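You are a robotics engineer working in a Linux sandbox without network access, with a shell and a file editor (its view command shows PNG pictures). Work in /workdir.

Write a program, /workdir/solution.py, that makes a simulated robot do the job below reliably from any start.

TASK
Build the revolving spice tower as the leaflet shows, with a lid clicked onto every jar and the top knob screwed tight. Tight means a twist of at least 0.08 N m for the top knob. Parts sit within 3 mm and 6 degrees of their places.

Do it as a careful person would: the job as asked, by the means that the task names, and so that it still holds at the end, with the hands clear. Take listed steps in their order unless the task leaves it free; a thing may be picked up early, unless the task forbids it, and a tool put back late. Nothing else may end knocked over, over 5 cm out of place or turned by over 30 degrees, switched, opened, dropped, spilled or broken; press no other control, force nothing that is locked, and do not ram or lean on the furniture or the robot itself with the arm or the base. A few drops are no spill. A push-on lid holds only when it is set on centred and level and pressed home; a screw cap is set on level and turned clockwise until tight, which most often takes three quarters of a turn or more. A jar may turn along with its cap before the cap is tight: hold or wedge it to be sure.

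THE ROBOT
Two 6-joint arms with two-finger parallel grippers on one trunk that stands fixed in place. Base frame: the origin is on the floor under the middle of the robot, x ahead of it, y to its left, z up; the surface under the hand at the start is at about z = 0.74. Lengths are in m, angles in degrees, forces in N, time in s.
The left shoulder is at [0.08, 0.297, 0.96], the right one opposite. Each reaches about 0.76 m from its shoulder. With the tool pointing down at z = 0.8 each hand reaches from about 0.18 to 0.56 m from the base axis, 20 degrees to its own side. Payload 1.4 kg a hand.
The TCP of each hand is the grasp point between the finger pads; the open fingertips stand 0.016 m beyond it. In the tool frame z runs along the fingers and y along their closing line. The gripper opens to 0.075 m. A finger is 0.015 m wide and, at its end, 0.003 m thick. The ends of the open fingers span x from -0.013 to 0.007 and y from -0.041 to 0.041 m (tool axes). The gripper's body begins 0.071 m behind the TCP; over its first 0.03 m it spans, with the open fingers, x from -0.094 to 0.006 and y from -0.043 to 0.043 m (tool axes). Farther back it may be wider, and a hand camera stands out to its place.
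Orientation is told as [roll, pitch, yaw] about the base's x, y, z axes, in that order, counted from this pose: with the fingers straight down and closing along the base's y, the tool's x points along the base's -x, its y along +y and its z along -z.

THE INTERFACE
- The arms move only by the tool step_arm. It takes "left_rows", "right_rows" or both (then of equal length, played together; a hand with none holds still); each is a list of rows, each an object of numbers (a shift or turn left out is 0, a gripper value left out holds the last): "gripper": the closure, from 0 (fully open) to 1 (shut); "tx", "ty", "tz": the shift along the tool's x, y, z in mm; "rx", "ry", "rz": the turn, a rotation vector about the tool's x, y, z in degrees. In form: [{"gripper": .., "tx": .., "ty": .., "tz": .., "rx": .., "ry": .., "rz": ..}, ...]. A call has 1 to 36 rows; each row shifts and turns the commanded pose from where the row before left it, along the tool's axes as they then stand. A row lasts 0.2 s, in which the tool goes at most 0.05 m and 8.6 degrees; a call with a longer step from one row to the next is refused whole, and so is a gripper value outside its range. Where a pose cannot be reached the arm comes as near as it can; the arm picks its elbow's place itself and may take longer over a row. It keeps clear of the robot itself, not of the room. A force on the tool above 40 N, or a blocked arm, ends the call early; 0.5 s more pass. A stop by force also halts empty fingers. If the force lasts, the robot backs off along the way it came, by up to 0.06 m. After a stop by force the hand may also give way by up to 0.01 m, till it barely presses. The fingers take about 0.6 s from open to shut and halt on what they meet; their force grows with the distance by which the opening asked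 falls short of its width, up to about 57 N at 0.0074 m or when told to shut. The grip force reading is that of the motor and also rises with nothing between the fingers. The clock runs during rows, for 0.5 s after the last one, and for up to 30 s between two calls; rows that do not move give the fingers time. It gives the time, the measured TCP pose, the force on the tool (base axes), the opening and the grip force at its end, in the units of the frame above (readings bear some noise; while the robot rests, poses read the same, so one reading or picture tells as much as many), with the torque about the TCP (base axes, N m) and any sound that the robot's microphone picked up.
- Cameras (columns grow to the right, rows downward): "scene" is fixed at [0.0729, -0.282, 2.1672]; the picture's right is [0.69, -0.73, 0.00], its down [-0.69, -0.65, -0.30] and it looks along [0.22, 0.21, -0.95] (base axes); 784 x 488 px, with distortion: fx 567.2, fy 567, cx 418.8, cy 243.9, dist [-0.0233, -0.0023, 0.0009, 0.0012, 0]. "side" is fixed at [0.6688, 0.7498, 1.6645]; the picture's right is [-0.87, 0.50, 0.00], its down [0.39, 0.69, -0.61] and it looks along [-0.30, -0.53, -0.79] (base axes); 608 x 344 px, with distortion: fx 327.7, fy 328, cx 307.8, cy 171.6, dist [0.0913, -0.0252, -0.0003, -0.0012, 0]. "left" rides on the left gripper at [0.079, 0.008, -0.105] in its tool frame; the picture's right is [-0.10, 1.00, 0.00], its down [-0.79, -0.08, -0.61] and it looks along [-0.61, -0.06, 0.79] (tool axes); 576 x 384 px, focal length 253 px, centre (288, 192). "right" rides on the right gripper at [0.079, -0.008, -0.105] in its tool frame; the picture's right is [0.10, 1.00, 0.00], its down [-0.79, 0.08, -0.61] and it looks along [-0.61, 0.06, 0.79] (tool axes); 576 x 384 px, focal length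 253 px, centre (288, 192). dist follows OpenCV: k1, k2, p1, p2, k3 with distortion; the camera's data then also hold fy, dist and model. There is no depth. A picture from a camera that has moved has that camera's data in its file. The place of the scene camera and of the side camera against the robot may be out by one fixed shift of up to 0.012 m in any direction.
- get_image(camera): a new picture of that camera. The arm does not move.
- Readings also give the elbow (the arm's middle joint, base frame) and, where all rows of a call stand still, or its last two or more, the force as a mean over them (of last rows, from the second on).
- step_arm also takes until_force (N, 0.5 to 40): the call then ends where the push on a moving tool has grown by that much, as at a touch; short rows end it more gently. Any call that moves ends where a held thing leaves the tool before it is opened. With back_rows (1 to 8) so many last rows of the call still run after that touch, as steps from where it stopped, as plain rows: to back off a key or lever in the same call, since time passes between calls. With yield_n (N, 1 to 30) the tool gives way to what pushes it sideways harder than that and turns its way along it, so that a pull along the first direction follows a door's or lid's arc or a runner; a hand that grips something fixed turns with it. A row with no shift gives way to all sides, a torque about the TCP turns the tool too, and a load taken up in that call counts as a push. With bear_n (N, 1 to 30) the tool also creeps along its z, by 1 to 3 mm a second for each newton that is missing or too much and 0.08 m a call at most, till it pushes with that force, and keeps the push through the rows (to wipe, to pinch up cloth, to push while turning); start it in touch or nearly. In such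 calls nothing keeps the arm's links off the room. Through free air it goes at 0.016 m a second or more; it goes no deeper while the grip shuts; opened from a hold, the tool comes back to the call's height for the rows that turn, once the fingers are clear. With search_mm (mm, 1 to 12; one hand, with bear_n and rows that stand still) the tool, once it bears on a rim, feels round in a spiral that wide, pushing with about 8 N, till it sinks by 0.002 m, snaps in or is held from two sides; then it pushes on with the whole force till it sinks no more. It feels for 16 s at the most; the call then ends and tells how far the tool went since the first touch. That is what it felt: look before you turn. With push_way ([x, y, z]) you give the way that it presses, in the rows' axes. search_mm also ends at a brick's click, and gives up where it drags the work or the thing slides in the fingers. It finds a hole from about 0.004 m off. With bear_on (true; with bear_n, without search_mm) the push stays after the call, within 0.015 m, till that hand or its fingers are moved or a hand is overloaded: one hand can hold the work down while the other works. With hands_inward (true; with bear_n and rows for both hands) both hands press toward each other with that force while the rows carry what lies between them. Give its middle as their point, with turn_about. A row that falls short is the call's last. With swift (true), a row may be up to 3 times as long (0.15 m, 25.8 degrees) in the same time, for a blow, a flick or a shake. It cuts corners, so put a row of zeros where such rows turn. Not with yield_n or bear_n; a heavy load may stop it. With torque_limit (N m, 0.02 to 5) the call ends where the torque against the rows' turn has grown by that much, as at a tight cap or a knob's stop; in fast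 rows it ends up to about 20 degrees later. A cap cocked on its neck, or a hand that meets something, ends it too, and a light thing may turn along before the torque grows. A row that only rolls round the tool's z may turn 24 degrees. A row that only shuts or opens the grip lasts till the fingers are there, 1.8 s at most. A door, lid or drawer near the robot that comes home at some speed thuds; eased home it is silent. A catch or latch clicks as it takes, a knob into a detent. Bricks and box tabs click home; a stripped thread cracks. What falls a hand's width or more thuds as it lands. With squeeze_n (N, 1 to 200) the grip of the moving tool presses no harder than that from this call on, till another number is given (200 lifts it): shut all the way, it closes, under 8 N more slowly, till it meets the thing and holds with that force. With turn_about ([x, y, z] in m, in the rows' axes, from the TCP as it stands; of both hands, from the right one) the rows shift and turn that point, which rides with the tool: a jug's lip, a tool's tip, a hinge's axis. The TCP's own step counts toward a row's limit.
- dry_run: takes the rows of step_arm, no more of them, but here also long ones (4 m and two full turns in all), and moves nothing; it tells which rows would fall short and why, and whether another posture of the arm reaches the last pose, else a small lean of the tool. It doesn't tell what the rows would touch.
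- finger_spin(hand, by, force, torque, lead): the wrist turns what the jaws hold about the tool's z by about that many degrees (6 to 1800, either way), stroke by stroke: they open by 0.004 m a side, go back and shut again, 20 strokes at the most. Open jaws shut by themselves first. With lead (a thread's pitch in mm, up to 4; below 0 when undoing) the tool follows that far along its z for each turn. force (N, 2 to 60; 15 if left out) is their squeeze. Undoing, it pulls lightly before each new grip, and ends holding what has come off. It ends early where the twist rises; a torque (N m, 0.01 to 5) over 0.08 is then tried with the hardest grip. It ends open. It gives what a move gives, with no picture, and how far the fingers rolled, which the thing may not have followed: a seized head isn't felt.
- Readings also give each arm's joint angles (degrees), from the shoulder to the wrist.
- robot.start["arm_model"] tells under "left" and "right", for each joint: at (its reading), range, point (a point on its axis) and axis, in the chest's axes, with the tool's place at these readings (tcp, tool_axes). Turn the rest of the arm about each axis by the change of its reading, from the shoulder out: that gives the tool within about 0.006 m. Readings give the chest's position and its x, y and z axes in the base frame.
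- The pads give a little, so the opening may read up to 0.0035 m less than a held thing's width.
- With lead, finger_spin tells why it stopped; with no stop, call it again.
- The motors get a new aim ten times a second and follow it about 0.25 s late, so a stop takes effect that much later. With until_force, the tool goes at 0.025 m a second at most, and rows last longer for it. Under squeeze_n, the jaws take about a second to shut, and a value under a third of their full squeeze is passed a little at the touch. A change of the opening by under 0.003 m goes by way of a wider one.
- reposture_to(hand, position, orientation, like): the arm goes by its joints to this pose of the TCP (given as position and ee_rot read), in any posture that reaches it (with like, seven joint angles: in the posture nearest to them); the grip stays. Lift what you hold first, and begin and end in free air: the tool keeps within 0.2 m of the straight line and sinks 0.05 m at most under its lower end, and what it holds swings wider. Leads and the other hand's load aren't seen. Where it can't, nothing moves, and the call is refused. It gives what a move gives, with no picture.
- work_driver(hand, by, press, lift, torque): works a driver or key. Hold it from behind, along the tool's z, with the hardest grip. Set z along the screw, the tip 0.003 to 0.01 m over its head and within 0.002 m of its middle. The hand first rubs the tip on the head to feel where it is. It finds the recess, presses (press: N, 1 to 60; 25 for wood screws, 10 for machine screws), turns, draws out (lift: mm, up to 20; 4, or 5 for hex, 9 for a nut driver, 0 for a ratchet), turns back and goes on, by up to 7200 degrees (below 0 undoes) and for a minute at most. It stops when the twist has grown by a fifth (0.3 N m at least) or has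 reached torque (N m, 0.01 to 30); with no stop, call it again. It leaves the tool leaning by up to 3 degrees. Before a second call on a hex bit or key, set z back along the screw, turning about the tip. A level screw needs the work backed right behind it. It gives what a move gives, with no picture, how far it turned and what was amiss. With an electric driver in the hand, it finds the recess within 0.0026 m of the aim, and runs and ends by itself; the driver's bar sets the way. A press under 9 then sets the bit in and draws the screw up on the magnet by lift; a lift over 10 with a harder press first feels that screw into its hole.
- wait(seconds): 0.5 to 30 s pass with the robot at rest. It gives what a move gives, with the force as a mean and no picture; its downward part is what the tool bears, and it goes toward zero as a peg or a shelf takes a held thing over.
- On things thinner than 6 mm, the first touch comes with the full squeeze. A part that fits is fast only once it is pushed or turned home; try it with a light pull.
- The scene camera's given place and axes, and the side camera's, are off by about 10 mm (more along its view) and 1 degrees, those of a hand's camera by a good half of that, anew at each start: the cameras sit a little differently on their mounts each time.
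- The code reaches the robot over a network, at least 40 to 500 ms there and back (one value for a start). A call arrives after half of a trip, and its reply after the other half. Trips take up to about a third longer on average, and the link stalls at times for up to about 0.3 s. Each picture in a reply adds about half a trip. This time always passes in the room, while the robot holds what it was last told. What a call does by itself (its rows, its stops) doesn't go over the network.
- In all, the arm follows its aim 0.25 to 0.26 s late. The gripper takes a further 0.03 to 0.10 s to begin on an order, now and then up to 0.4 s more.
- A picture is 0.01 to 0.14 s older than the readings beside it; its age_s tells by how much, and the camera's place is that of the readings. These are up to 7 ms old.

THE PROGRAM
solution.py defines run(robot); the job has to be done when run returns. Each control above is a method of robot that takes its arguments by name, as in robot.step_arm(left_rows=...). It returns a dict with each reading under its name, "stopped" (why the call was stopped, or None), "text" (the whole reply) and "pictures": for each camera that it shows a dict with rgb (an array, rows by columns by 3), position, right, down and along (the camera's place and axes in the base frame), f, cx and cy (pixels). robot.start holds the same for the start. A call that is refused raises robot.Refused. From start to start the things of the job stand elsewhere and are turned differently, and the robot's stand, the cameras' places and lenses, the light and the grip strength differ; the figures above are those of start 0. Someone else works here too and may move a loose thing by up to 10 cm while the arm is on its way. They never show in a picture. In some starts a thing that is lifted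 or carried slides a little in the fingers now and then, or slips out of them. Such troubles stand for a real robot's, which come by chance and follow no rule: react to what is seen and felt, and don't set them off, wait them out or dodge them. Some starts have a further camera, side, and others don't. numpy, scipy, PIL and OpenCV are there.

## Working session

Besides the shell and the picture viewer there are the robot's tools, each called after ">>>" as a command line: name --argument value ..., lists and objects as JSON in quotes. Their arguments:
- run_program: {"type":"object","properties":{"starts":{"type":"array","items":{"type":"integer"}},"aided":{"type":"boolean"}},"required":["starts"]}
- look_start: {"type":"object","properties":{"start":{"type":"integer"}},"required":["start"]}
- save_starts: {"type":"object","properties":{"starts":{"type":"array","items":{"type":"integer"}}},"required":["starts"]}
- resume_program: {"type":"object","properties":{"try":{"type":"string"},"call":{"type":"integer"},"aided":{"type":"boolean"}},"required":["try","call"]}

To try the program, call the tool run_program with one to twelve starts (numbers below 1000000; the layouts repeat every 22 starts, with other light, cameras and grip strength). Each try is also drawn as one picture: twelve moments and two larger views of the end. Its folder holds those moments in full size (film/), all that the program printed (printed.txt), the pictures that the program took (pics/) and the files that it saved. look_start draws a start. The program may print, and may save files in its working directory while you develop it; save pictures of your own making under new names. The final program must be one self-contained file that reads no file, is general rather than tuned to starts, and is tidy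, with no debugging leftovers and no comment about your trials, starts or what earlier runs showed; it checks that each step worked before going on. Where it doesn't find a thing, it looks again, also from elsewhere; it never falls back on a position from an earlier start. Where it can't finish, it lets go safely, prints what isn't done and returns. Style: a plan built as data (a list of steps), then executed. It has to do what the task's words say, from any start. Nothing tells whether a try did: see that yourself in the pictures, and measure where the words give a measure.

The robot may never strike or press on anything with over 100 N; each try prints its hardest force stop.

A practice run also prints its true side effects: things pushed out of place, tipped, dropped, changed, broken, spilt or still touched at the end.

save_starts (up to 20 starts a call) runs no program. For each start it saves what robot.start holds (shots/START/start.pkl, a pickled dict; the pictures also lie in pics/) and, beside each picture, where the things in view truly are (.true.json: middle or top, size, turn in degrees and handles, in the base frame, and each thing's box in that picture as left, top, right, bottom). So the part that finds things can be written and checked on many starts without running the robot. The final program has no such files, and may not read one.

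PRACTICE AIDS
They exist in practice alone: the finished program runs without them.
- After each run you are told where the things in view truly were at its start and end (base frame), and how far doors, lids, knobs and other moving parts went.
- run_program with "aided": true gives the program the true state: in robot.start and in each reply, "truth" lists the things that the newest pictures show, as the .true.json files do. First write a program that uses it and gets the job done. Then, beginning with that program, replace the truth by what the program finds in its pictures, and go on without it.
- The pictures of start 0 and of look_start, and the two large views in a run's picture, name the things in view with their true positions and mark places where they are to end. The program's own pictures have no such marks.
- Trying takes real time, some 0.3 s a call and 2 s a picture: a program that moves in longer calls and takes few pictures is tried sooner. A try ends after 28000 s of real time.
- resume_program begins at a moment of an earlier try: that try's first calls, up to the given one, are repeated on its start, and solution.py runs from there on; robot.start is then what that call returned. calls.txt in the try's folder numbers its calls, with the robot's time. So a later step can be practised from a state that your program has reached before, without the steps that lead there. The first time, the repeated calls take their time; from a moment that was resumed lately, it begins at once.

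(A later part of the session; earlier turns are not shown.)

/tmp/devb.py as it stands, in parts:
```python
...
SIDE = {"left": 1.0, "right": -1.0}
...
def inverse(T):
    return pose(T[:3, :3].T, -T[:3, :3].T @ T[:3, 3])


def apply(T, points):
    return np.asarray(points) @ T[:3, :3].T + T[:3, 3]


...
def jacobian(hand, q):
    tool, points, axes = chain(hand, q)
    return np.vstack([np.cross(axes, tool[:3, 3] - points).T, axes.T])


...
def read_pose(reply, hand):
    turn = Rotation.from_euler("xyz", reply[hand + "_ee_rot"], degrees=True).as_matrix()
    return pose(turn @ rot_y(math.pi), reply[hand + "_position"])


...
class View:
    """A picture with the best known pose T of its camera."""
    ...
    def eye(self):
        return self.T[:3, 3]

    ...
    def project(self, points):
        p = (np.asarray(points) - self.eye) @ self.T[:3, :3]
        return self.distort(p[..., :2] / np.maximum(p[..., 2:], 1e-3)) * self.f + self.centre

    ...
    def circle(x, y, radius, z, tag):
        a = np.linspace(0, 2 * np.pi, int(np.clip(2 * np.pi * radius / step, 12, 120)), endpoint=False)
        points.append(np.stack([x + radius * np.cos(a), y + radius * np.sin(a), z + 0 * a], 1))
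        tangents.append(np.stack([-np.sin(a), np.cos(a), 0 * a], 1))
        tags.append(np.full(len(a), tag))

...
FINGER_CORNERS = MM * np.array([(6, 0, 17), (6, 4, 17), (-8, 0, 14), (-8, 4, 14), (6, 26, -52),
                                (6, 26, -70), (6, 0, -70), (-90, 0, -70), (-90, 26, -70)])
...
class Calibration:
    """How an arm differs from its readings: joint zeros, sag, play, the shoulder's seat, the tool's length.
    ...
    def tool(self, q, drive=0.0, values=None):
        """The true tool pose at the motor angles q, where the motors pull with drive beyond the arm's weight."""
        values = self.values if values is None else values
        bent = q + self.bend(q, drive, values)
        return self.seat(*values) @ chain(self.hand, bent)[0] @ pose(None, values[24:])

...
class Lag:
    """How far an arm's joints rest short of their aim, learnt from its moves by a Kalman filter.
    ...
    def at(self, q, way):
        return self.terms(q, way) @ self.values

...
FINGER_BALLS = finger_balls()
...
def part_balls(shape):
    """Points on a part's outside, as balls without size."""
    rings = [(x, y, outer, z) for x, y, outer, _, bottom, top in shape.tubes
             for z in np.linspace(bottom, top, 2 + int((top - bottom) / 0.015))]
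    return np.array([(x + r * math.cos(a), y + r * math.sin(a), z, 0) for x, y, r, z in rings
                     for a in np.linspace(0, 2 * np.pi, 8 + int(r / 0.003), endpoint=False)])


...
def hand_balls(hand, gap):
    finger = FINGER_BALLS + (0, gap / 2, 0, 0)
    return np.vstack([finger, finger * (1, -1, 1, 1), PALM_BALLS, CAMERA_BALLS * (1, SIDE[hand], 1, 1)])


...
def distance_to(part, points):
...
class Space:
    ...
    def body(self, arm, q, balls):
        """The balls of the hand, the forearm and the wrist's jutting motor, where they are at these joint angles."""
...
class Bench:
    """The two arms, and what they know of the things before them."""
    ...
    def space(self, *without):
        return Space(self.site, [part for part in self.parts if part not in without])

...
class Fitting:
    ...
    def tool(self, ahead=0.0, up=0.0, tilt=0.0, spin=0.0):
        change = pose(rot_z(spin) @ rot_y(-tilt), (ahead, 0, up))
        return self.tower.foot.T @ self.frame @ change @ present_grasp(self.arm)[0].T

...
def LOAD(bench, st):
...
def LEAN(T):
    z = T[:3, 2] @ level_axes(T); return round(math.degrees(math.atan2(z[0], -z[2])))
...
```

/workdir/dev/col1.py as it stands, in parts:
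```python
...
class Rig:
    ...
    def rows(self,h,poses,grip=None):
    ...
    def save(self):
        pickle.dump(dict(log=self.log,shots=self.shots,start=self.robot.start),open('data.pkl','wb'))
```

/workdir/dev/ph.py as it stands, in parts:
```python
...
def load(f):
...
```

View /tmp/m.png

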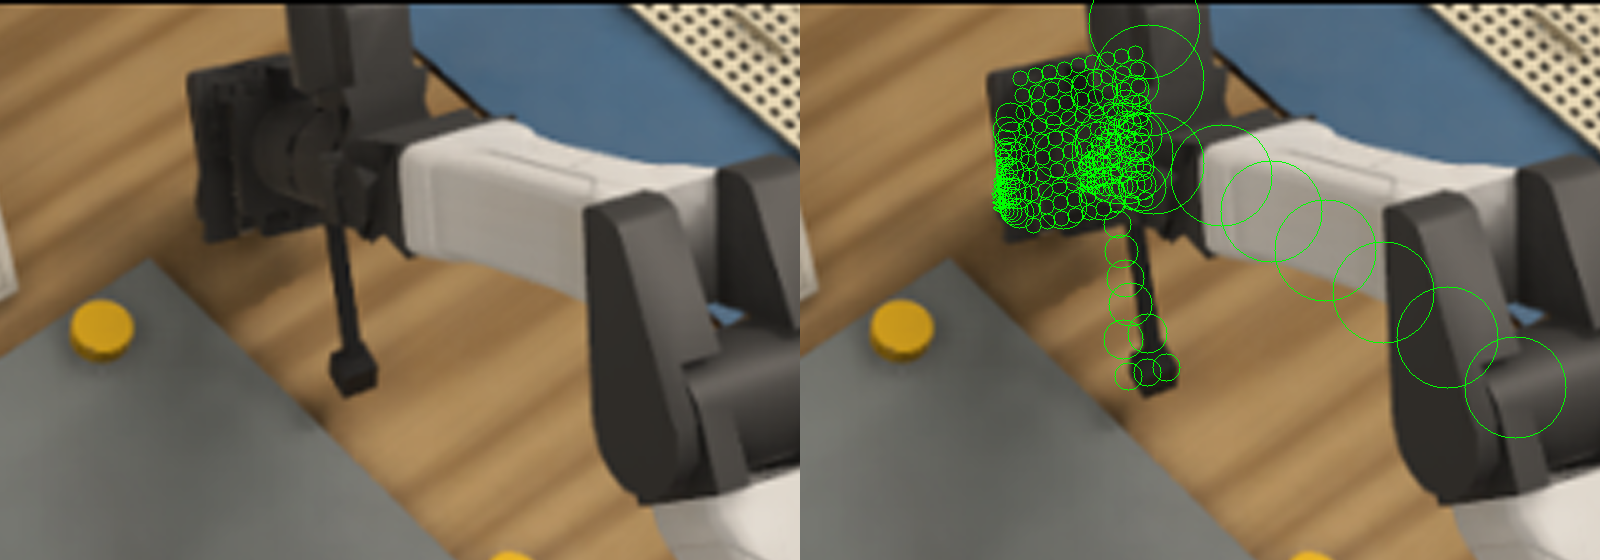

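```bash
cd /workdir && python3 - <<'E'
import glob,ast,numpy as np
n=0;rows=[]
for f in sorted(glob.glob('runs/0[2-4]*/log.txt')):
    L=open(f).read().splitlines()
    for i,l in enumerate(L):
        if ' descend [' in l:
            n+=1; m=np.array(ast.literal_eval(l.split('descend ')[1]))
            if np.linalg.norm(m[-1])>4.5 or m[:,2].min()<-4.5: print(f.split('/')[1],l[:150],'|',L[i-1][:70],'|',L[i+1][:40])
print(n)
E
```

```text
021_start42 103 descend [[0.8, 0.8, 4.8], [0.3, 0.1, 6.3], [1.1, 1.5, 4.8], [-0.2, -0.6, 4.9]] | 74 touch red lid left [ -2.  87.  31.   7.  72. -53.] [ 21.67 -25.11   | 103 FORGET red lid [0.77 0.3  0.74]
022_start101 1211 descend [[-1.0, 4.4, -2.9], [-1.4, 3.0, -5.2], [4.9, 0.2, 11.2], [1.4, 2.0, 4.5]] | 1180 touch yellow lid right [ 27.  92.  20.  13.  87. -28.] [ 6.33 25. | 1211 FORGET yellow lid [ 0.7  -0.    0.7
022_start101 1311 descend [[3.6, -1.9, 3.2], [5.5, 1.4, 8.8], [2.6, -1.1, 5.5], [2.7, 4.4, 13.4]] | 1288 touch yellow lid right [ 23.  91.  30.  -1. 103.  70.] [ 7.59 20. | 1312 TROUBLE something is in the way of 
022_start101 1379 descend [[3.4, -0.7, 3.7], [2.4, 0.2, 7.9], [1.8, -2.3, -5.7], [2.8, 0.1, 1.5]] | 1353 touch yellow lid right [ 23.  96.  27.  -7. 103.  84.] [13.18 21. | 1379 FORGET yellow lid [ 0.74 -0.03  0.7
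022_start101 1430 descend [[0.4, 3.2, -11.4], [-0.4, -1.2, 1.9]] | 1407 touch yellow lid right [ 28.  98.  24.  -4.  87. -87.] [-1.05 27. | 1430 FORGET yellow lid [ 0.74 -0.    0.7
022_start95 918 descend [[-1.5, 0.3, -2.6], [-4.9, 0.1, -4.8], [-2.4, 0.0, -2.3], [0.4, 0.2, 0.0]] | 906 hover small jar 0.773 [-0.7 -1.7 -0.2] | 920 grip 34.8 36.0
023_start124 212 descend [[1.3, 1.3, 3.1], [2.6, 2.4, 7.3], [0.9, 1.3, -6.9], [-2.4, 0.9, -1.0]] | 195 touch red lid left [ 12.  88.  27.   5.  74. -35.] [ -1.84 -11.38  | 212 FORGET red lid [0.77 0.14 0.74]
024_start143 890 descend [[-4.5, -0.3, -5.6], [-1.3, 1.2, -1.3]] | 885 hover small jar 0.77 [0.3 0.5 0.1] | 892 grip 34.8 36.0
025_start146 772 descend [[3.7, 1.1, 4.8], [2.5, 1.4, 6.7], [-2.6, 1.2, -10.2], [-1.6, 1.2, -1.2]] | 762 hover red lid 0.694 [ 2.7 -0.2  1.1] | 774 grip 44.2 46.0
025_start146 1164 descend [[-2.2, -0.3, 13.0], [-1.8, -0.3, 13.0], [-1.0, -0.1, 13.0], [-0.6, -1.1, 13.1]] | 1156 held 0.492 [0.7 2.  0. ] err [-3.  0. -9.] 44/91 | 1165 TROUBLE something is in the way of 
025_start152 911 descend [[-4.0, 2.1, -5.5], [0.4, 1.0, 1.1]] | 904 hover small jar 0.739 [ 0.7 -0.3  0.2] | 913 grip 34.8 36.0
026_start154 256 descend [[-2.3, -0.6, 7.4], [-2.3, -1.2, 8.7], [-2.2, -0.6, 8.2], [-2.2, -1.3, 8.3]] | 248 hover yellow lid 0.592 [ 1.9  0.1 -0. ] | 257 grip 36.3 38.0
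026_start154 358 descend [[-3.9, -8.6, 51.0], [-6.7, -10.1, 50.3], [-7.5, -10.6, 49.6], [-8.2, -11.5, 49.3]] | 347 held 0.539 [ 0.4 -0.   0. ]  | 359 TROUBLE something is in the way of t
026_start158 184 descend [[1.0, 0.9, 4.6], [1.4, 1.5, 4.5], [1.5, 1.9, 4.3], [1.2, 1.8, 4.5]] | 173 hover yellow lid 0.898 [ 0.6  0.9 -0. ] | 186 grip 36.6 38.0
026_start160 152 descend [[-0.4, -1.9, 10.2], [-0.4, -1.9, 10.3], [-0.4, -2.0, 10.4], [-0.3, -2.0, 10.5]] | 144 hover red lid 0.826 [ 0.9  0.9 -0.1] | 153 TROUBLE something is in the way of t
026_start160 676 descend [[-3.7, 0.0, -3.9]] | 674 held 0.843 [-0.   0.1 -0. ] err [1. 1. 1.] 1/0 | 682 hover red lid 0.914 [-0.8 -0.1 -0.1]
026_start171 110 descend [[0.8, -1.6, 4.3], [0.2, -0.3, 5.3], [2.2, -4.0, 3.9], [-0.7, 1.1, 5.8]] | 98 hover red lid 0.892 [0.9 1.3 0. ] | 112 grip 45.2 46.0
027_start172 427 descend [[-1.0, 0.1, 5.8], [-0.5, 0.2, 6.1], [0.1, -0.7, 5.5], [0.1, -0.8, 5.7]] | 414 hover large jar 0.692 [ 0.6 -0.6 -0. ] | 428 grip 41.8 44.0
027_start190 1201 descend [[-4.1, 1.5, -6.4], [-0.3, 0.6, 0.6]] | 1195 hover small jar 0.757 [ 1.6 -0.3  0.4] | 1202 grip 33.8 36.0
029_start178 981 descend [[-3.2, -1.8, -5.0], [-2.1, -1.6, -2.8], [2.4, -2.1, 3.8], [-1.0, -1.6, 3.0]] | 970 hover small jar 0.789 [ 0.2 -0.2  0.1] | 982 grip 34.1 36.0
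029_start184 878 descend [[0.7, 0.2, 8.3], [0.9, -0.1, 8.3], [0.6, 0.2, 8.3], [1.0, 0.1, 8.3]] | 871 hover small jar 0.744 [-1.  -0.2  0. ] 0.74@-0.04 0.56@0.04 | 880 grip 34.6 36.0
030_start186 321 descend [[-3.7, 1.1, -5.8], [-0.1, 0.1, 1.8]] | 314 hover large jar 0.704 [0.5 0.6 0.1] | 323 grip 41.8 44.0
030_start187 629 descend [[-1.1, -4.0, -0.9], [0.1, -3.9, -1.2], [0.9, -3.1, -2.0], [-1.1, -3.5, -3.1]] | 616 rod 0.116 [ 0.   0.1  0.4 -0. ] | 641 stud [-1.7 -2.   0.5] [-0.3 -1.3 -4.
030_start187 1032 descend [[-1.3, 0.3, -8.4], [-2.1, 0.5, -3.4], [-0.6, -0.2, 0.8]] | 1021 tower 0.561 [-0.   0.7 -0.1  0.1] | 1036 hook 0.54 [ 4.9 -0.2  5. ] [-0.8  1
031_start173 120 descend [[-0.8, 0.4, -3.0], [-1.9, 0.6, -4.6], [-1.0, 0.2, -2.1]] | 110 rod 0.645 [-0.   0.8  0.   0. ] | 129 stud [-1.5  0.1  0.5] [-0.1 -1.1 -5.
031_start209 265 descend [[-7.0, 1.1, -5.1], [-1.5, 0.7, -0.9]] | 257 tower 0.679 [-0.1  0.4  0.5 -0.4] | 269 hook 0.79 [4.5 0.7 4.8] [-2.3 -0.4 -
031_start209 928 descend [[-4.4, -0.4, -5.4], [-1.5, -0.1, -2.4], [-3.4, -0.4, -4.1], [-0.1, -1.3, -0.8]] | 914 hover small jar 0.803 [0.8 0.6 0.3] | 929 grip 34.7 36.0
040_start267 978 descend [[0.5, 1.4, 4.1], [2.2, 0.6, 5.1], [2.5, 0.4, 4.8], [4.2, 0.4, 5.7]] | 978   short [ 41.4   18.19 132.61   2.6   88.71  -0.9 ] off [ 0.19 -0. | 980 grip 34.7 36.0
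2165
```

```bash
cd /workdir && cat > dev/q2.py <<'E'
import os,json,glob; os.chdir('/tmp')
exec(open('/tmp/devb.py').read())
def recs(f):
    out=[]
    with open(f,'rb') as h:
        while True:
            try: out.append(pickle.load(h))
            except EOFError: return out
for r in ['031_start209','027_start190','029_start178','030_start186','025_start152','024_start143','040_start263']:
    R=recs(f'/workdir/runs/{r}/lag.pkl'); last={}; print(r,len(R)); rows=[]
    for k,(hand,before,q,aim,way,held,vals) in enumerate(R):
        L=Lag(hand); L.values=last.get(hand,L.values); last[hand]=vals
        err=q-(aim-L.at(q,way)); d=jacobian(hand,q)[:3]@err
        rows.append((d[2],f"  {k} {hand} q {np.degrees(q[1:4]).round(1)} moved {np.degrees(q-before)[1:4]} way {way[1:4]} aim-q {np.degrees(aim-q)[1:4]} err {np.degrees(err)[1:4]} dz {d[2]*1e3:.1f} f {L.values[1:4]} o {np.degrees(L.values[7:10])} {held}"))
    show=sorted({j for k,x in enumerate(rows) if x[0]<-.0048 and k>20 for j in range(k-1,min(k+4,len(rows)))})
    for j in show[:14]: print(rows[j][1])
E
python3 dev/q2.py
```

```text
031_start209 233
  44 left q [ 30.4 115.1 -15.2] moved [ 3.15 -1.25 -2.18] way [ 1. -1. -1.] aim-q [ 0.73 -1.06 -0.28] err [-0.12  0.66 -0.33] dz -2.1 f [1.   0.91 1.12] o [-0.05  0.08 -0.07] large jar
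  45 left q [ 32.9 116.  -17.6] moved [ 2.47  0.89 -2.4 ] way [ 1.  1. -1.] aim-q [ 0.76 -0.35 -0.97] err [-0.11  0.82  0.46] dz -5.0 f [1.01 0.93 1.09] o [-0.03  0.05 -0.05] large jar
  46 left q [ 31.1 114.7 -15.6] moved [-1.79 -1.28  2.  ] way [-1. -1.  1.] aim-q [-1.   -0.62  0.46] err [ 0.22  0.18 -0.29] dz -2.1 f [1.02 0.92 1.11] o [-0.    0.03 -0.07] large jar
  47 left q [ 33.  115.4 -18. ] moved [ 1.86  0.69 -2.41] way [ 1.  1. -1.] aim-q [ 0.69  0.16 -0.59] err [-0.03  0.23  0.05] dz -1.2 f [1.04 0.94 1.15] o [-0.04 -0.01 -0.04] large jar
  48 left q [ 31.3 101.   10.1] moved [-6.32 -1.3   7.81] way [-1. -1.  1.] aim-q [-0.9  -0.13 -0.09] err [ 0.05 -0.4   0.33] dz 1.3 f [1.04 0.91 1.15] o [-0.03 -0.05 -0.04] None
  118 right q [ 40.6 108.2 -21.4] moved [  8.08   2.29 -10.61] way [ 1.  1. -1.] aim-q [ 0.99  0.49 -1.05] err [-0.13 -0.07  0.84] dz -0.8 f [1.12 1.1  1.16] o [ 0.   -0.1   0.19] None
  119 right q [ 32.4 105.8 -11.5] moved [-8.3  -2.53 10.29] way [-1. -1.  1.] aim-q [-1.26 -0.81  0.28] err [0.45 0.18 0.28] dz -6.1 f [1.13 1.1  1.17] o [ 0.03 -0.08  0.16] small carousel
  120 right q [32.8 70.1 23.2] moved [  0.42 -35.69  34.69] way [ 1. -1.  1.] aim-q [ 0.44  0.51 -0.54] err [ 0.23 -1.35  0.59] dz 5.9 f [1.15 1.11 1.18] o [-0.01 -0.09  0.18] small carousel
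  121 right q [32.5 75.6 18.5] moved [-0.32  5.52 -4.67] way [-1.  1. -1.] aim-q [-1.12  0.37 -1.05] err [-0.08 -0.09  0.12] dz 1.0 f [1.13 1.09 1.18] o [-0.02 -0.07  0.17] small carousel
  122 right q [32.3 72.4 21.6] moved [-0.18 -3.2   3.1 ] way [-1. -1.  1.] aim-q [-1.1  -0.46 -0.29] err [-0.08 -0.38  0.13] dz 3.2 f [1.12 1.1  1.19] o [ 0.   -0.04  0.15] small carousel
  154 right q [55.  70.4  5.6] moved [ 55.87 -29.56 -65.44] way [ 1. -1. -1.] aim-q [ 1.09 -1.1  -0.22] err [-0.1   0.6  -0.22] dz -2.4 f [1.11 1.05 1.26] o [ 0.02  0.03 -0.01] None
  155 right q [61.1 71.9 -1.4] moved [ 6.11  1.58 -7.02] way [ 1.  1. -1.] aim-q [ 0.87 -0.05 -0.62] err [0.15 0.58 0.23] dz -5.9 f [1.12 1.06 1.24] o [0.05 0.   0.03] None
  156 right q [59.3 71.4  0.5] moved [-1.79 -0.52  1.88] way [-1. -1.  1.] aim-q [-0.97 -0.83  0.2 ] err [0.02 0.28 0.21] dz -2.7 f [1.11 1.05 1.26] o [ 0.02 -0.03 -0.01] None
  157 right q [61.1 71.4 -1.6] moved [ 1.82  0.06 -2.06] way [ 1. -1. -1.] aim-q [ 0.8  -0.72 -0.51] err [0.18 0.12 0.04] dz -2.8 f [1.11 1.07 1.24] o [ 0.01 -0.07 -0.05] None
027_start190 304
  56 left q [79.5 41.8 -0.5] moved [ 6.59 -0.52 -6.02] way [ 1. -1. -1.] aim-q [ 1.03 -0.4  -0.89] err [-0.31 -0.06  0.35] dz 3.0 f [0.86 0.93 1.26] o [-0.09  0.01 -0.11] None
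  57 left q [78.4 42.6  0.4] moved [-1.13  0.81  0.91] way [-1.  1.  1.] aim-q [-1.36  0.37  0.33] err [ 0.46  0.14 -0.03] dz -6.4 f [0.89 0.92 1.31] o [-0.05  0.03 -0.15] None
  58 left q [79.9 41.7 -0.4] moved [ 1.53 -0.91 -0.82] way [ 1. -1. -1.] aim-q [ 0.68 -0.29 -1.04] err [ 0.1  -0.16  0.45] dz -1.4 f [0.92 0.89 1.31] o [-0.09  0.   -0.14] None
  59 left q [72.8 43.1  4.2] moved [-6.98  1.12  5.42] way [-1. -1.  1.] aim-q [-1.26 -0.6   0.74] err [ 0.3   0.19 -0.45] dz -3.5 f [0.91 0.86 1.36] o [-0.11  0.03 -0.18] large jar
  60 left q [ 32.4 119.4 -31.4] moved [-40.36  76.31 -35.6 ] way [-1.  1. -1.] aim-q [-0.96  0.48 -0.7 ] err [ 0.03 -0.13 -0.3 ] dz 1.5 f [0.93 0.86 1.37] o [-0.15  0.03 -0.16] large jar
  91 right q [62.9 67.7 -2.2] moved [ 4.22  1.2  -4.01] way [ 1.  1. -1.] aim-q [ 0.99  0.08 -0.48] err [-0.12  0.37  0.1 ] dz -1.4 f [1.07 1.   1.35] o [-0.09 -0.06  0.07] None
  92 right q [61.8 67.3 -0.3] moved [-1.17 -0.41  1.91] way [-1. -1.  1.] aim-q [-1.37 -0.74  0.34] err [0.36 0.15 0.17] dz -5.3 f [1.08 0.99 1.36] o [-0.06 -0.09  0.05] None
  93 right q [63.  67.1 -2. ] moved [ 1.28 -0.18 -1.69] way [ 1. -1. -1.] aim-q [ 0.88 -0.4  -0.75] err [-0.01 -0.22  0.31] dz 0.8 f [1.09 1.   1.35] o [-0.1  -0.13  0.02] None
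  94 right q [58.7 67.   2.9] moved [-4.41 -0.12  5.58] way [-1. -1.  1.] aim-q [-1.15 -0.38 -0.34] err [ 0.09 -0.25  0.78] dz -1.4 f [1.09 1.   1.36] o [-0.1  -0.13 -0.02] red lid
  95 right q [32.7 89.1 19.3] moved [-25.97  22.13  16.42] way [ 1. -1. -1.] aim-q [ 0.79 -0.86 -0.07] err [-0.1  0.2 -0.5] dz 0.6 f [1.1  1.   1.35] o [-0.1  -0.13 -0.05] red lid
  132 left q [85.6 30.4  2.1] moved [ 3.41 -0.57 -3.07] way [ 1. -1. -1.] aim-q [ 1.04 -0.52 -0.18] err [-0.29 -0.06 -0.45] dz 5.6 f [0.96 0.85 1.29] o [-0.11 -0.09 -0.04] spacer tube
  133 left q [84.2 32.   3.3] moved [-1.39  1.59  1.19] way [-1.  1.  1.] aim-q [-1.53 -0.01  0.52] err [ 0.47  0.33 -0.21] dz -7.6 f [0.97 0.84 1.28] o [-0.08 -0.08 -0.01] spacer tube
  134 left q [86.  29.2  3.6] moved [ 1.74 -2.83  0.28] way [ 1. -1. -1.] aim-q [ 0.72  0.72 -1.56] err [ 0.06 -1.3   1.02] dz 5.8 f [0.99 0.82 1.3 ] o [-0.11 -0.12  0.02] spacer tube
  135 left q [83.7 32.7  2.6] moved [-2.26  3.53 -0.98] way [-1.  1. -1.] aim-q [-1.07 -0.75  0.37] err [-0.05  1.03 -0.91] dz -4.2 f [0.98 0.81 1.3 ] o [-0.13 -0.1   0.02] spacer tube
029_start178 246
  123 right q [ 39.1 116.  -29.9] moved [  9.84   1.12 -10.58] way [ 1.  1. -1.] aim-q [ 0.81  0.43 -0.87] err [-0.02 -0.18  0.61] dz -0.6 f [1.   1.08 1.1 ] o [ 0.05 -0.25  0.11] None
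  124 right q [ 29.6 114.4 -19. ] moved [-9.66 -1.6  11.01] way [-1. -1.  1.] aim-q [-1.21 -0.63 -0.2 ] err [ 0.55 -0.12  0.67] dz -6.0 f [1.   1.1  1.12] o [ 0.05 -0.22  0.09] small carousel
  125 right q [35.7 68.4 20.7] moved [  6.12 -46.03  39.68] way [ 1. -1.  1.] aim-q [ 0.88 -1.4   0.23] err [-0.32  0.46 -0.42] dz 1.1 f [1.03 1.06 1.12] o [ 0.02 -0.18  0.09] small carousel
  126 right q [36.5 64.7 23.9] moved [ 0.8  -3.68  3.22] way [ 1.  1. -1.] aim-q [ 1.04 -0.89 -0.39] err [-0.4   1.06 -0.48] dz -2.3 f [1.04 1.1  1.12] o [ 0.04 -0.22  0.09] small carousel
  127 right q [-0.7 99.8 70.8] moved [-37.19  35.08  46.88] way [-1.  1.  1.] aim-q [-0.53  0.23  0.52] err [-0.07 -0.02 -0.08] dz 0.4 f [1.05 1.1  1.11] o [ 0.07 -0.22  0.09] small carousel
  180 right q [68.6 46.5 14.5] moved [ 69.29 -53.4  -56.4 ] way [ 1. -1. -1.] aim-q [ 1.04 -0.94 -0.58] err [-0.01  0.41  0.04] dz -2.9 f [1.1  1.04 1.31] o [ 0.02  0.01 -0.1 ] None
  181 right q [74.1 48.2  7.6] moved [ 5.56  1.72 -6.69] way [ 1.  1. -1.] aim-q [ 0.86  0.03 -0.62] err [0.17 0.49 0.07] dz -5.5 f [1.1  1.06 1.32] o [ 0.02 -0.02 -0.11] None
  182 right q [72.6 47.4  9.2] moved [-1.56 -0.79  1.62] way [-1. -1.  1.] aim-q [-1.23 -0.34  0.29] err [ 0.22 -0.25  0.03] dz -0.8 f [1.09 1.05 1.32] o [-0.01 -0.06 -0.12] None
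  183 right q [74.1 48.   7.6] moved [ 1.5   0.58 -1.62] way [ 1.  1. -1.] aim-q [ 0.86  0.23 -0.65] err [0.12 0.27 0.07] dz -3.4 f [1.1  1.03 1.32] o [-0.04 -0.02 -0.13] None
  184 right q [72.1 48.   8.8] moved [-1.98  0.05  1.24] way [-1. -1.  1.] aim-q [-0.82 -0.95  0.65] err [-0.26  0.37 -0.35] dz 1.2 f [1.1  1.02 1.33] o [-0.07 -0.06 -0.15] None
  185 right q [73.8 47.8  6.8] moved [ 1.73 -0.23 -2.05] way [ 1. -1. -1.] aim-q [ 1.09 -0.66  0.17] err [-0.12  0.08 -0.74] dz 2.9 f [1.08 1.02 1.34] o [-0.03 -0.06 -0.12] None
  186 right q [73.4 47.   9.7] moved [-0.39 -0.79  2.91] way [-1. -1.  1.] aim-q [-2.09  0.08 -0.16] err [ 1.08 -0.65  0.51] dz -9.1 f [1.09 1.02 1.33] o [-0.01 -0.06 -0.1 ] None
  187 right q [73.5 48.1  7.7] moved [ 0.08  1.11 -1.99] way [ 1.  1. -1.] aim-q [ 1.43  0.09 -0.75] err [-0.44  0.4   0.18] dz 1.8 f [1.1  1.   1.32] o [-0.02 -0.02 -0.13] None
  188 right q [68.5 46.4 13.7] moved [-5.06 -2.13  7.1 ] way [-1. -1.  1.] aim-q [-1.05 -0.94  0.81] err [ 0.02  0.36 -0.52] dz -1.4 f [1.1  0.99 1.33] o [-0.02 -0.07 -0.17] small jar
030_start186 217
  47 right q [61.  54.1 10.3] moved [ 61.31 -45.52 -60.41] way [ 1. -1. -1.] aim-q [ 0.89  0.3  -0.13] err [-0.05 -0.79 -0.25] dz 7.0 f [1.01 0.95 0.97] o [-0.07 -0.   -0.05] None
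  48 right q [66.8 58.   2.8] moved [ 5.74  3.89 -7.49] way [ 1.  1. -1.] aim-q [ 0.59  0.26 -0.9 ] err [0.27 0.24 0.58] dz -6.4 f [1.02 0.94 0.94] o [-0.06  0.03  0.  ] None
  49 right q [65.  57.8  3.6] moved [-1.78 -0.17  0.81] way [-1. -1.  1.] aim-q [-1.   -0.89  0.75] err [-0.    0.41 -0.46] dz -1.5 f [1.   0.92 0.96] o [-0.09 -0.01 -0.04] None
  50 right q [66.3 57.9  2.3] moved [ 1.3   0.07 -1.32] way [ 1. -1. -1.] aim-q [ 1.03 -0.62 -0.4 ] err [-0.21  0.14  0.07] dz 1.1 f [1.   0.92 0.99] o [-0.09 -0.01  0.01] None
  51 right q [61.  55.5  9.8] moved [-5.33 -2.43  7.68] way [-1. -1.  1.] aim-q [-1.06 -1.19  0.71] err [ 0.08  0.71 -0.38] dz -4.9 f [1.02 0.92 1.  ] o [-0.06 -0.01 -0.01] large jar
  52 right q [ 29.7 122.2 -38.5] moved [-31.28  66.76 -48.27] way [ 1. -1. -1.] aim-q [ 0.67 -1.05 -0.34] err [-0.11  0.48 -0.32] dz -1.0 f [1.01 0.94 1.02] o [-0.05 -0.05  0.01] large jar
  53 right q [ 32.8 121.  -40.1] moved [ 3.11 -1.23 -1.61] way [ 1. -1. -1.] aim-q [ 0.81 -1.2  -0.36] err [-0.2   0.66 -0.14] dz -2.0 f [1.02 0.94 1.01] o [-0.06 -0.06  0.03] large jar
  54 right q [ 35.3 120.6 -41.8] moved [ 2.53 -0.4  -1.69] way [ 1. -1. -1.] aim-q [ 0.8  -0.54 -1.35] err [-0.13 -0.03  0.92] dz -1.9 f [1.03 0.96 1.  ] o [-0.03 -0.1   0.04] large jar
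025_start152 231
  95 left q [86.5 35.4 -3.6] moved [ 4.23 -2.75 -2.32] way [ 1. -1. -1.] aim-q [ 1.09 -0.29 -0.32] err [-0.01 -0.36 -0.08] dz 3.1 f [1.11 1.09 1.29] o [ 0.03 -0.09  0.05] None
  96 left q [84.5 37.8 -3.2] moved [-1.97  2.42  0.41] way [-1.  1.  1.] aim-q [-1.46  0.17  0.87] err [ 0.44  0.33 -0.36] dz -6.7 f [1.11 1.08 1.28] o [ 0.04 -0.06  0.07] None
  97 left q [86.9 35.  -3.3] moved [ 2.39 -2.81 -0.12] way [ 1. -1. -1.] aim-q [ 0.66  0.11 -0.56] err [ 0.41 -0.76  0.22] dz -0.0 f [1.13 1.06 1.3 ] o [ 0.   -0.1   0.11] None
  98 left q [ 64.1  76.6 -21.9] moved [-4.44  1.1   3.61] way [-1.  1.  1.] aim-q [-1.03  0.54  0.58] err [ 0.02 -0.1  -0.03] dz 0.6 f [1.12 1.05 1.3 ] o [-0.03 -0.07  0.11] None
  99 left q [45.4 46.  58.8] moved [-18.58 -30.81  80.5 ] way [-1. -1.  1.] aim-q [-1.15 -0.56  0.31] err [ 0.19 -0.02  0.23] dz -2.0 f [1.12 1.07 1.31] o [-0.04 -0.05  0.11] None
  142 left q [54.9 66.5 16.1] moved [ 55.82 -34.16 -54.7 ] way [ 1. -1. -1.] aim-q [ 0.98 -0.75 -0.03] err [-0.02 -0.02 -0.38] dz 1.3 f [1.08 1.07 1.3 ] o [ 0.02 -0.23  0.03] None
  143 left q [60.8 68.8  9.4] moved [ 5.89  2.28 -6.7 ] way [ 1.  1. -1.] aim-q [ 0.65  0.12 -0.91] err [0.33 0.19 0.55] dz -5.6 f [1.09 1.07 1.29] o [ 0.03 -0.22  0.06] None
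  144 left q [59.  67.9 11.2] moved [-1.83 -0.9   1.81] way [-1. -1.  1.] aim-q [-1.02 -0.42  0.04] err [ 0.08 -0.36  0.43] dz 0.5 f [1.08 1.06 1.3 ] o [-0.   -0.26  0.03] None
  145 left q [60.5 68.4  9.1] moved [ 1.52  0.51 -2.09] way [ 1.  1. -1.] aim-q [ 0.9  0.5 -0.7] err [ 0.02 -0.2   0.26] dz 0.5 f [1.08 1.05 1.29] o [-0.02 -0.22 -0.01] None
  146 left q [54.8 66.8 15.8] moved [-5.66 -1.76  7.22] way [-1. -1.  1.] aim-q [-0.98 -1.11  0.82] err [ 0.02  0.39 -0.43] dz -1.7 f [1.08 1.06 1.31] o [-0.03 -0.19 -0.05] small jar
  186 right q [21.1 86.6 36.3] moved [-0.71 -9.03  9.49] way [-1. -1.  1.] aim-q [-0.59 -0.8   0.72] err [-0.23  0.18 -0.32] dz 1.4 f [1.06 1.02 1.21] o [-0.04 -0.08  0.06] None
  187 right q [24.6 91.4 39. ] moved [3.48 4.83 2.72] way [1. 1. 1.] aim-q [ 0.49 -0.4   0.47] err [0.25 0.8  0.03] dz -6.5 f [1.04 1.03 1.22] o [-0.   -0.12  0.1 ] None
  188 right q [29.7 92.  31.6] moved [ 5.02  0.89 -7.91] way [ 1.  1. -1.] aim-q [ 0.92  0.2  -0.67] err [-0.2   0.16  0.37] dz 0.2 f [1.03 1.03 1.22] o [-0.04 -0.14  0.09] None
  189 right q [25.9 88.5 40.8] moved [-4.98 -1.51  6.38] way [-1. -1.  1.] aim-q [-0.92 -0.44  0.36] err [ 0.16 -0.24  0.09] dz -0.0 f [1.04 1.01 1.24] o [-0.   -0.18  0.06] None
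024_start143 244
  117 right q [ 40.7 108.5 -22.2] moved [  8.4    2.72 -11.08] way [ 1.  1. -1.] aim-q [ 0.61  0.43 -0.59] err [0.08 0.04 0.11] dz -1.3 f [0.95 1.09 1.36] o [-0.04 -0.03 -0.01] None
  118 right q [ 32.1 106.1 -11.5] moved [-8.5  -2.51 10.8 ] way [-1. -1.  1.] aim-q [-0.97 -1.04  0.24] err [0.21 0.47 0.2 ] dz -5.5 f [0.94 1.08 1.38] o [-0.06 -0.04 -0.04] small carousel
  119 right q [33.4 69.8 23.1] moved [  1.27 -36.3   34.6 ] way [ 1. -1.  1.] aim-q [ 0.43 -0.48 -0.02] err [ 0.05 -0.33 -0.01] dz 2.0 f [0.95 1.12 1.4 ] o [-0.07 -0.08 -0.02] small carousel
  120 right q [-0.8 99.9 70.7] moved [-34.15  30.1   47.59] way [-1.  1.  1.] aim-q [-0.53  0.3   0.59] err [-0.14  0.1  -0.18] dz 0.2 f [0.94 1.09 1.39] o [-0.08 -0.05 -0.02] small carousel
  121 right q [33.8 69.1 23.9] moved [ 34.53 -30.8  -46.73] way [-1.  1. -1.] aim-q [-0.94  0.7  -1.54] err [-0.06 -0.37  0.58] dz 1.6 f [0.93 1.08 1.42] o [-0.05 -0.07  0.02] small carousel
  156 right q [60.6 72.2 -1.9] moved [ 5.84  2.   -7.71] way [ 1.  1. -1.] aim-q [ 0.99  0.05 -0.48] err [-0.12  0.54 -0.15] dz -1.8 f [0.96 1.24 1.57] o [ 0.02 -0.02 -0.1 ] None
  157 right q [60.  71.1  0.7] moved [-0.63 -1.1   2.6 ] way [-1. -1.  1.] aim-q [-1.71 -0.33 -0.09] err [ 0.91 -0.32  0.55] dz -8.9 f [0.97 1.22 1.56] o [ 0.05 -0.05 -0.07] None
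  158 right q [60.3 71.9 -1.7] moved [ 0.28  0.79 -2.39] way [ 1.  1. -1.] aim-q [ 1.36  0.36 -0.68] err [-0.48  0.23  0.06] dz 3.3 f [0.98 1.21 1.54] o [ 0.03 -0.01 -0.1 ] None
  159 right q [59.3 71.9  0.1] moved [-0.97  0.01  1.79] way [-1. -1.  1.] aim-q [-1.05 -1.12  0.45] err [ 0.22  0.47 -0.04] dz -5.3 f [0.98 1.2  1.55] o [ 0.02 -0.05 -0.11] None
  160 right q [60.8 71.9 -2.1] moved [ 1.5  -0.02 -2.22] way [ 1. -1. -1.] aim-q [ 0.8  -0.86 -0.26] err [ 0.06  0.22 -0.37] dz -1.1 f [1.   1.2  1.56] o [-0.02 -0.05 -0.1 ] None
  161 right q [55.2 69.6  5.8] moved [-5.56 -2.23  7.93] way [-1. -1.  1.] aim-q [-1.38 -0.35  0.15] err [ 0.49 -0.3   0.3 ] dz -3.9 f [0.99 1.2  1.54] o [-0.03 -0.05 -0.07] small jar
  162 right q [ 22.4 107.5 -11.7] moved [-32.87  37.86 -17.51] way [-1.  1. -1.] aim-q [-0.72  0.45 -0.78] err [-0.19  0.04 -0.19] dz 2.0 f [1.01 1.18 1.54] o [-0.07 -0.   -0.07] small jar
  169 right q [64.2 51.7 14.3] moved [ 22.97 -17.5  -26.08] way [ 1. -1. -1.] aim-q [ 1.12 -0.77 -0.15] err [-0.24  0.23 -0.44] dz 2.2 f [1.05 1.19 1.54] o [-0.07  0.07 -0.06] None
  170 right q [69.5 54.7  7.4] moved [ 5.3   2.99 -6.91] way [ 1.  1. -1.] aim-q [ 0.9  -0.17 -0.65] err [0.03 0.81 0.11] dz -6.1 f [1.06 1.2  1.53] o [-0.04  0.04 -0.03] None
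040_start263 208
  101 left q [76.  46.9  6.7] moved [ 4.73 -1.47 -3.49] way [ 1. -1. -1.] aim-q [ 0.61  0.44 -0.76] err [ 0.36 -1.18  0.41] dz 3.0 f [1.08 1.19 1.25] o [-0.03 -0.14  0.08] None
  102 left q [74.2 49.1  7.7] moved [-1.8   2.22  1.02] way [-1.  1.  1.] aim-q [-1.4  -0.21  0.48] err [ 0.35  0.69 -0.02] dz -8.6 f [1.07 1.18 1.26] o [-0.06 -0.12  0.03] None
  103 left q [75.7 47.3  6.5] moved [ 1.53 -1.84 -1.22] way [ 1. -1. -1.] aim-q [ 0.81  0.06 -0.6 ] err [ 0.09 -0.81  0.21] dz 3.9 f [1.08 1.17 1.26] o [-0.1  -0.16  0.04] None
  104 left q [73.7 49.2  7.7] moved [-2.05  1.95  1.24] way [-1.  1.  1.] aim-q [-0.95 -0.34  0.43] err [-0.16  0.81 -0.  ] dz -3.7 f [1.08 1.16 1.28] o [-0.12 -0.13 -0.  ] None
  105 left q [75.7 48.   6.3] moved [ 2.01 -1.22 -1.42] way [ 1. -1. -1.] aim-q [ 0.84 -0.67 -0.47] err [ 0.06 -0.07  0.03] dz -0.2 f [1.06 1.15 1.28] o [-0.09 -0.16 -0.  ] None
```

```bash
cd /workdir && awk '$1>935 && $1<990' runs/040_start267/log.txt | cut -c1-200; cat > dev/q3.py <<'E'
import os,json,glob; os.chdir('/tmp')
exec(open('/tmp/devb.py').read())
class O: pass
f=max((f for f in glob.glob('/workdir/runs/040_start267/p*.pkl') if pickle.load(open(f,'rb'))['t']<975)); print(f)
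st=pickle.load(open(f,'rb'))
b=Bench.__new__(Bench); b.arms={}
for h,q in zip(SIDE,st['q']):
    a=O(); a.hand=h; a.calibration=Calibration(h,np.eye(4)); a.lag=O(); a.q=q; a.gap=.054; a.mishaps=[]; b.arms[h]=a
LOAD(b,st); arm=b.arms['left']
q=np.radians([41.4,18.19,132.61,2.6,88.71,-0.9])
for gap in (.054,.046):
    balls=hand_balls('left',gap); B=b.space().body(arm,q,balls)
    for p in b.parts:
        d=distance_to(p,B[:,:3])-B[:,3]; k=d.argmin()
        if d[k]<.02: print(gap,p.shape.name,p.place,round(d[k]*1e3,1),balls[min(k,len(balls)-1)]*1e3)
T=arm.calibration.tool(q); print(LEAN(T))
for p in b.parts:
    if p.seat is not None:
        P=apply(inverse(T)@p.T,part_balls(p.shape)[:,:3])*1e3; P=P[(P[:,0]>-100)&(np.abs(P[:,1])<60)]
        if len(P): print(p.shape.name,P[P[:,2]<-35].round().tolist())
print(FINGER_BALLS[-22:]*1e3)
E
python3 dev/q3.py; cat dev/body.py | head -40
```

```text
938 hook 0.32 [ 6.4 -0.3  4.6] [-1.3 -1.2  2.2] -> [ 0.3 -0.7 -2.4]
940 down [ 1.4 -2.2  4.9]
944 tower 0.723 [-0.2 -1.1 -0.5  2.9]
944 placed small jar 0.793 True
944 === saved p13 call 402
944 plan small jar [0.32 0.08 0.75] [ 0. -0.  1.] 2.761 [('left', 24, 24, 24)]
966 hover small jar 0.767 [ 0.6 -0.   0.1]
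978   short [ 41.4   18.19 132.61   2.6   88.71  -0.9 ] off [ 0.19 -0.78 -0.17 -0.04  0.21  0.03] aim [ 0.16  1.53  0.45 -0.5   0.11  0.22] way [ 1.  1.  1. -1.  1.  1.] lag [1.17 1.15 1.07 1.21 0.95 
978 descend [[0.5, 1.4, 4.1], [2.2, 0.6, 5.1], [2.5, 0.4, 4.8], [4.2, 0.4, 5.7]]
980 grip 34.7 36.0
982 held 0.779 [-0.4  3.8 -0. ] 
986 held 0.522 [ 0.5 -0.5 -0. ] 
986 tower 0.768 [-1.2  1.6  0.8  8.6]
/workdir/runs/040_start267/p13.pkl
0.054 red lid [0.4  0.07 0.82] 16.2 [-46.83  36.38 -37.     9.38]
0.054 small carousel [0.44 0.04 0.85] 8.9 [-63.94  39.5  -58.    12.5 ]
0.054 small jar [0.32 0.08 0.75] 8.7 [ 3.86 29.14  7.    2.14]
0.046 red lid [0.4  0.07 0.82] 17.6 [-46.83  32.38 -37.     9.38]
0.046 small carousel [0.44 0.04 0.85] 9.5 [-63.94  35.5  -58.    12.5 ]
0.046 small jar [0.32 0.08 0.75] 4.7 [ 3.86 25.14  7.    2.14]
25
red lid []
foot []
small carousel [[-73.0, 51.0, -37.0], [-76.0, 37.0, -36.0], [-74.0, 51.0, -39.0], [-77.0, 37.0, -37.0], [-78.0, 50.0, -36.0], [-78.0, 41.0, -37.0], [-80.0, 33.0, -36.0], [-87.0, 58.0, -45.0], [-83.0, 50.0, -47.0], [-82.0, 41.0, -47.0], [-85.0, 33.0, -46.0], [-90.0, 26.0, -44.0], [-98.0, 22.0, -40.0]]
spacer tube []
large jar []
large jar []
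large carousel []
[[-32.33   7.5  -28.     7.5 ]
 [-24.62   7.5  -28.     7.5 ]
 [-16.91   7.5  -28.     7.5 ]
 [ -9.21   7.5  -28.     7.5 ]
 [ -1.5    7.5  -28.     7.5 ]
 [-46.83   9.38 -37.     9.38]
 [-38.14   9.38 -37.     9.38]
 [-29.45   9.38 -37.     9.38]
 [-20.76   9.38 -37.     9.38]
 [-12.07   9.38 -37.     9.38]
 [ -3.38   9.38 -37.     9.38]
 [-54.38  11.46 -47.    11.46]
 [-42.15  11.46 -47.    11.46]
 [-29.92  11.46 -47.    11.46]
 [-17.69  11.46 -47.    11.46]
 [ -5.46  11.46 -47.    11.46]
 [-63.94  12.5  -58.    12.5 ]
 [-52.45  12.5  -58.    12.5 ]
 [-40.96  12.5  -58.    12.5 ]
 [-29.48  12.5  -58.    12.5 ]
 [-17.99  12.5  -58.    12.5 ]
 [ -6.5   12.5  -58.    12.5 ]]
import pickle,re
exec(open('/workdir/solution.py').read())
from scipy.optimize import least_squares
o=pickle.load(open('/workdir/runs/015_start32/dry.pk','rb'))
lim=[];free=[]
for h,Ts,t in o:
    m=re.search(r'fall short: row ([\d, ]+) \(row (\d+): ([^;]*); short by ([\d.]+)',t)
    if not m: free.append((h,Ts[-1]));continue
    k=int(m[2])
    if k>1 and 'body' in m[3] and float(m[4])<.012: lim.append((h,shifted(Ts[k-1],[float(m[4]),0,0])))
print(len(lim),len(free))
def balls(h,T):
    P=chain(h,joint_angles(h,T))[1];B=np.vstack([moved_balls(T,hand_balls(h,.075)[:-5]),np.c_[np.linspace(P[2],P[3],6),np.full(6,.042)]]);B[:,1]*=SIDE[h];return B
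def prep(L): return np.array([balls(*l) for l in L]),np.array([T*np.array([1,SIDE[h],1,1])[:,None]*[1,SIDE[h],1,1] for h,T in L])
def sd(p,v):
    a=np.stack([p[...,0]-v[0],p[...,1]-v[1],p[...,2]-v[2]],-1);b=np.stack([np.hypot(p[...,0]-v[3],p[...,1]-.3)-v[4],p[...,2]-v[5]],-1);c=np.stack([p[...,0]-v[6],np.abs(p[...,1])-v[7]],-1)
    return np.array([np.linalg.norm(np.maximum(d,0),axis=-1)+np.minimum(d.max(-1),0) for d in(a,b,c)])
def dist(D,v):
    B,T=D;cam=T@[v[8],.008,v[9],1];return np.concatenate([sd(B[...,:3],v)-B[...,3],sd(cam[:,None,:3],v)-v[10]],2)
D=prep(lim);E=prep(free);v=v0=np.array([.16,.4,.86,.06,.05,.99,.05,.06,.079,-.105,.03])
for fs in(.01,.003): v=least_squares(lambda v:np.r_[dist(D,v).min((0,2)),(v-v0)*.05],v,loss='cauchy',f_scale=fs).x
d=dist(D,v);r=d.min((0,2));print(v*1e3,np.percentile(r*1e3,[1,10,25,50,75,90,95,98]),np.sort(dist(E,v).min((0,2)))[:5]*1e3,np.bincount(d.min(2).argmin(0)))
n=2*len(FINGER_BALLS);k=d.min(0).argmin(1)
for nm,a,b in(('finger',0,n),('palm',n,n+90),('back',n+90,n+99),('wrist',n+99,n+107),('cam',n+107,999)):
    m=(k>=a)&(k<b);print(nm,m.sum(),np.percentile(r[m]*1e3,[10,50,90]) if m.any() else '')
for i in np.argsort(-r)[:22]: h,T=lim[i];print(round(r[i]*1e3),np.degrees(joint_angles(h,T)).round(),T[:3,3]*[1,SIDE[h],1])
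```

```bash
cd /workdir && cat > dev/q4.py <<'E'
import os,json,glob; os.chdir('/tmp')
exec(open('/tmp/devb.py').read())
C=[]
for f in glob.glob('/workdir/shots/*/start.pkl'):
    s=pickle.load(open(f,'rb'))
    for cam,p in s['pictures'].items():
        v=View(cam,p)
        for h in SIDE:
            if h==cam: continue
            T=read_pose(s,h); c=apply(T,(-.06,0,-.05)); ray=c-v.eye; d=np.linalg.norm(ray)
            uv=v.project(c[None])[0]
            if ray@v.T[:3,2]>0 and 15<uv[0]<v.image.shape[1]-15 and 15<uv[1]<v.image.shape[0]-15:
                C.append((abs(ray@T[:3,1])/d*p['f']/d,f,cam,h,v,T,uv,p['f']/d,abs(ray@T[:3,1])/d))
C.sort(key=lambda c:-c[0]); tiles=[]
for sc,f,cam,h,v,T,uv,k,side in C[:8]:
    print(f,cam,h,k,side); z=400/(k*.22)
    M=np.array([[z,0,200-z*uv[0]],[0,z,200-z*uv[1]]]); im=cv2.warpAffine((255*(v.image/255)**.55).clip(0,255).astype(np.uint8),M,(400,400),flags=cv2.INTER_CUBIC)
    for s_ in (1,-1):
        for w in v.project(apply(T,(FINGER_CORNERS+(0,.0375,0))*(1,s_,1))): cv2.circle(im,tuple((M@[*w,1]).astype(int).tolist()),2,(0,255,0),-1)
    tiles.append(im)
Image.fromarray(np.vstack([np.hstack(tiles[:4]),np.hstack(tiles[4:8])])).save('/tmp/m.png')
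E
python3 dev/q4.py
```

```text
/workdir/shots/11/start.pkl side left 468.7430806122727 0.8152168834008202
/workdir/shots/5/start.pkl side left 418.13369361783725 0.8814475213502534
/workdir/shots/19/start.pkl side right 395.33583250288274 0.8656144025704147
/workdir/shots/5/start.pkl scene right 564.8199446088021 0.582951550329468
/workdir/shots/14/start.pkl scene left 488.7374430422288 0.6516542187007828
/workdir/shots/11/start.pkl side right 343.7410506688993 0.9167721249097949
/workdir/shots/21/start.pkl scene left 591.5670222302058 0.5283948775312447
/workdir/shots/15/start.pkl side right 374.92997449699396 0.8182807441873464
```

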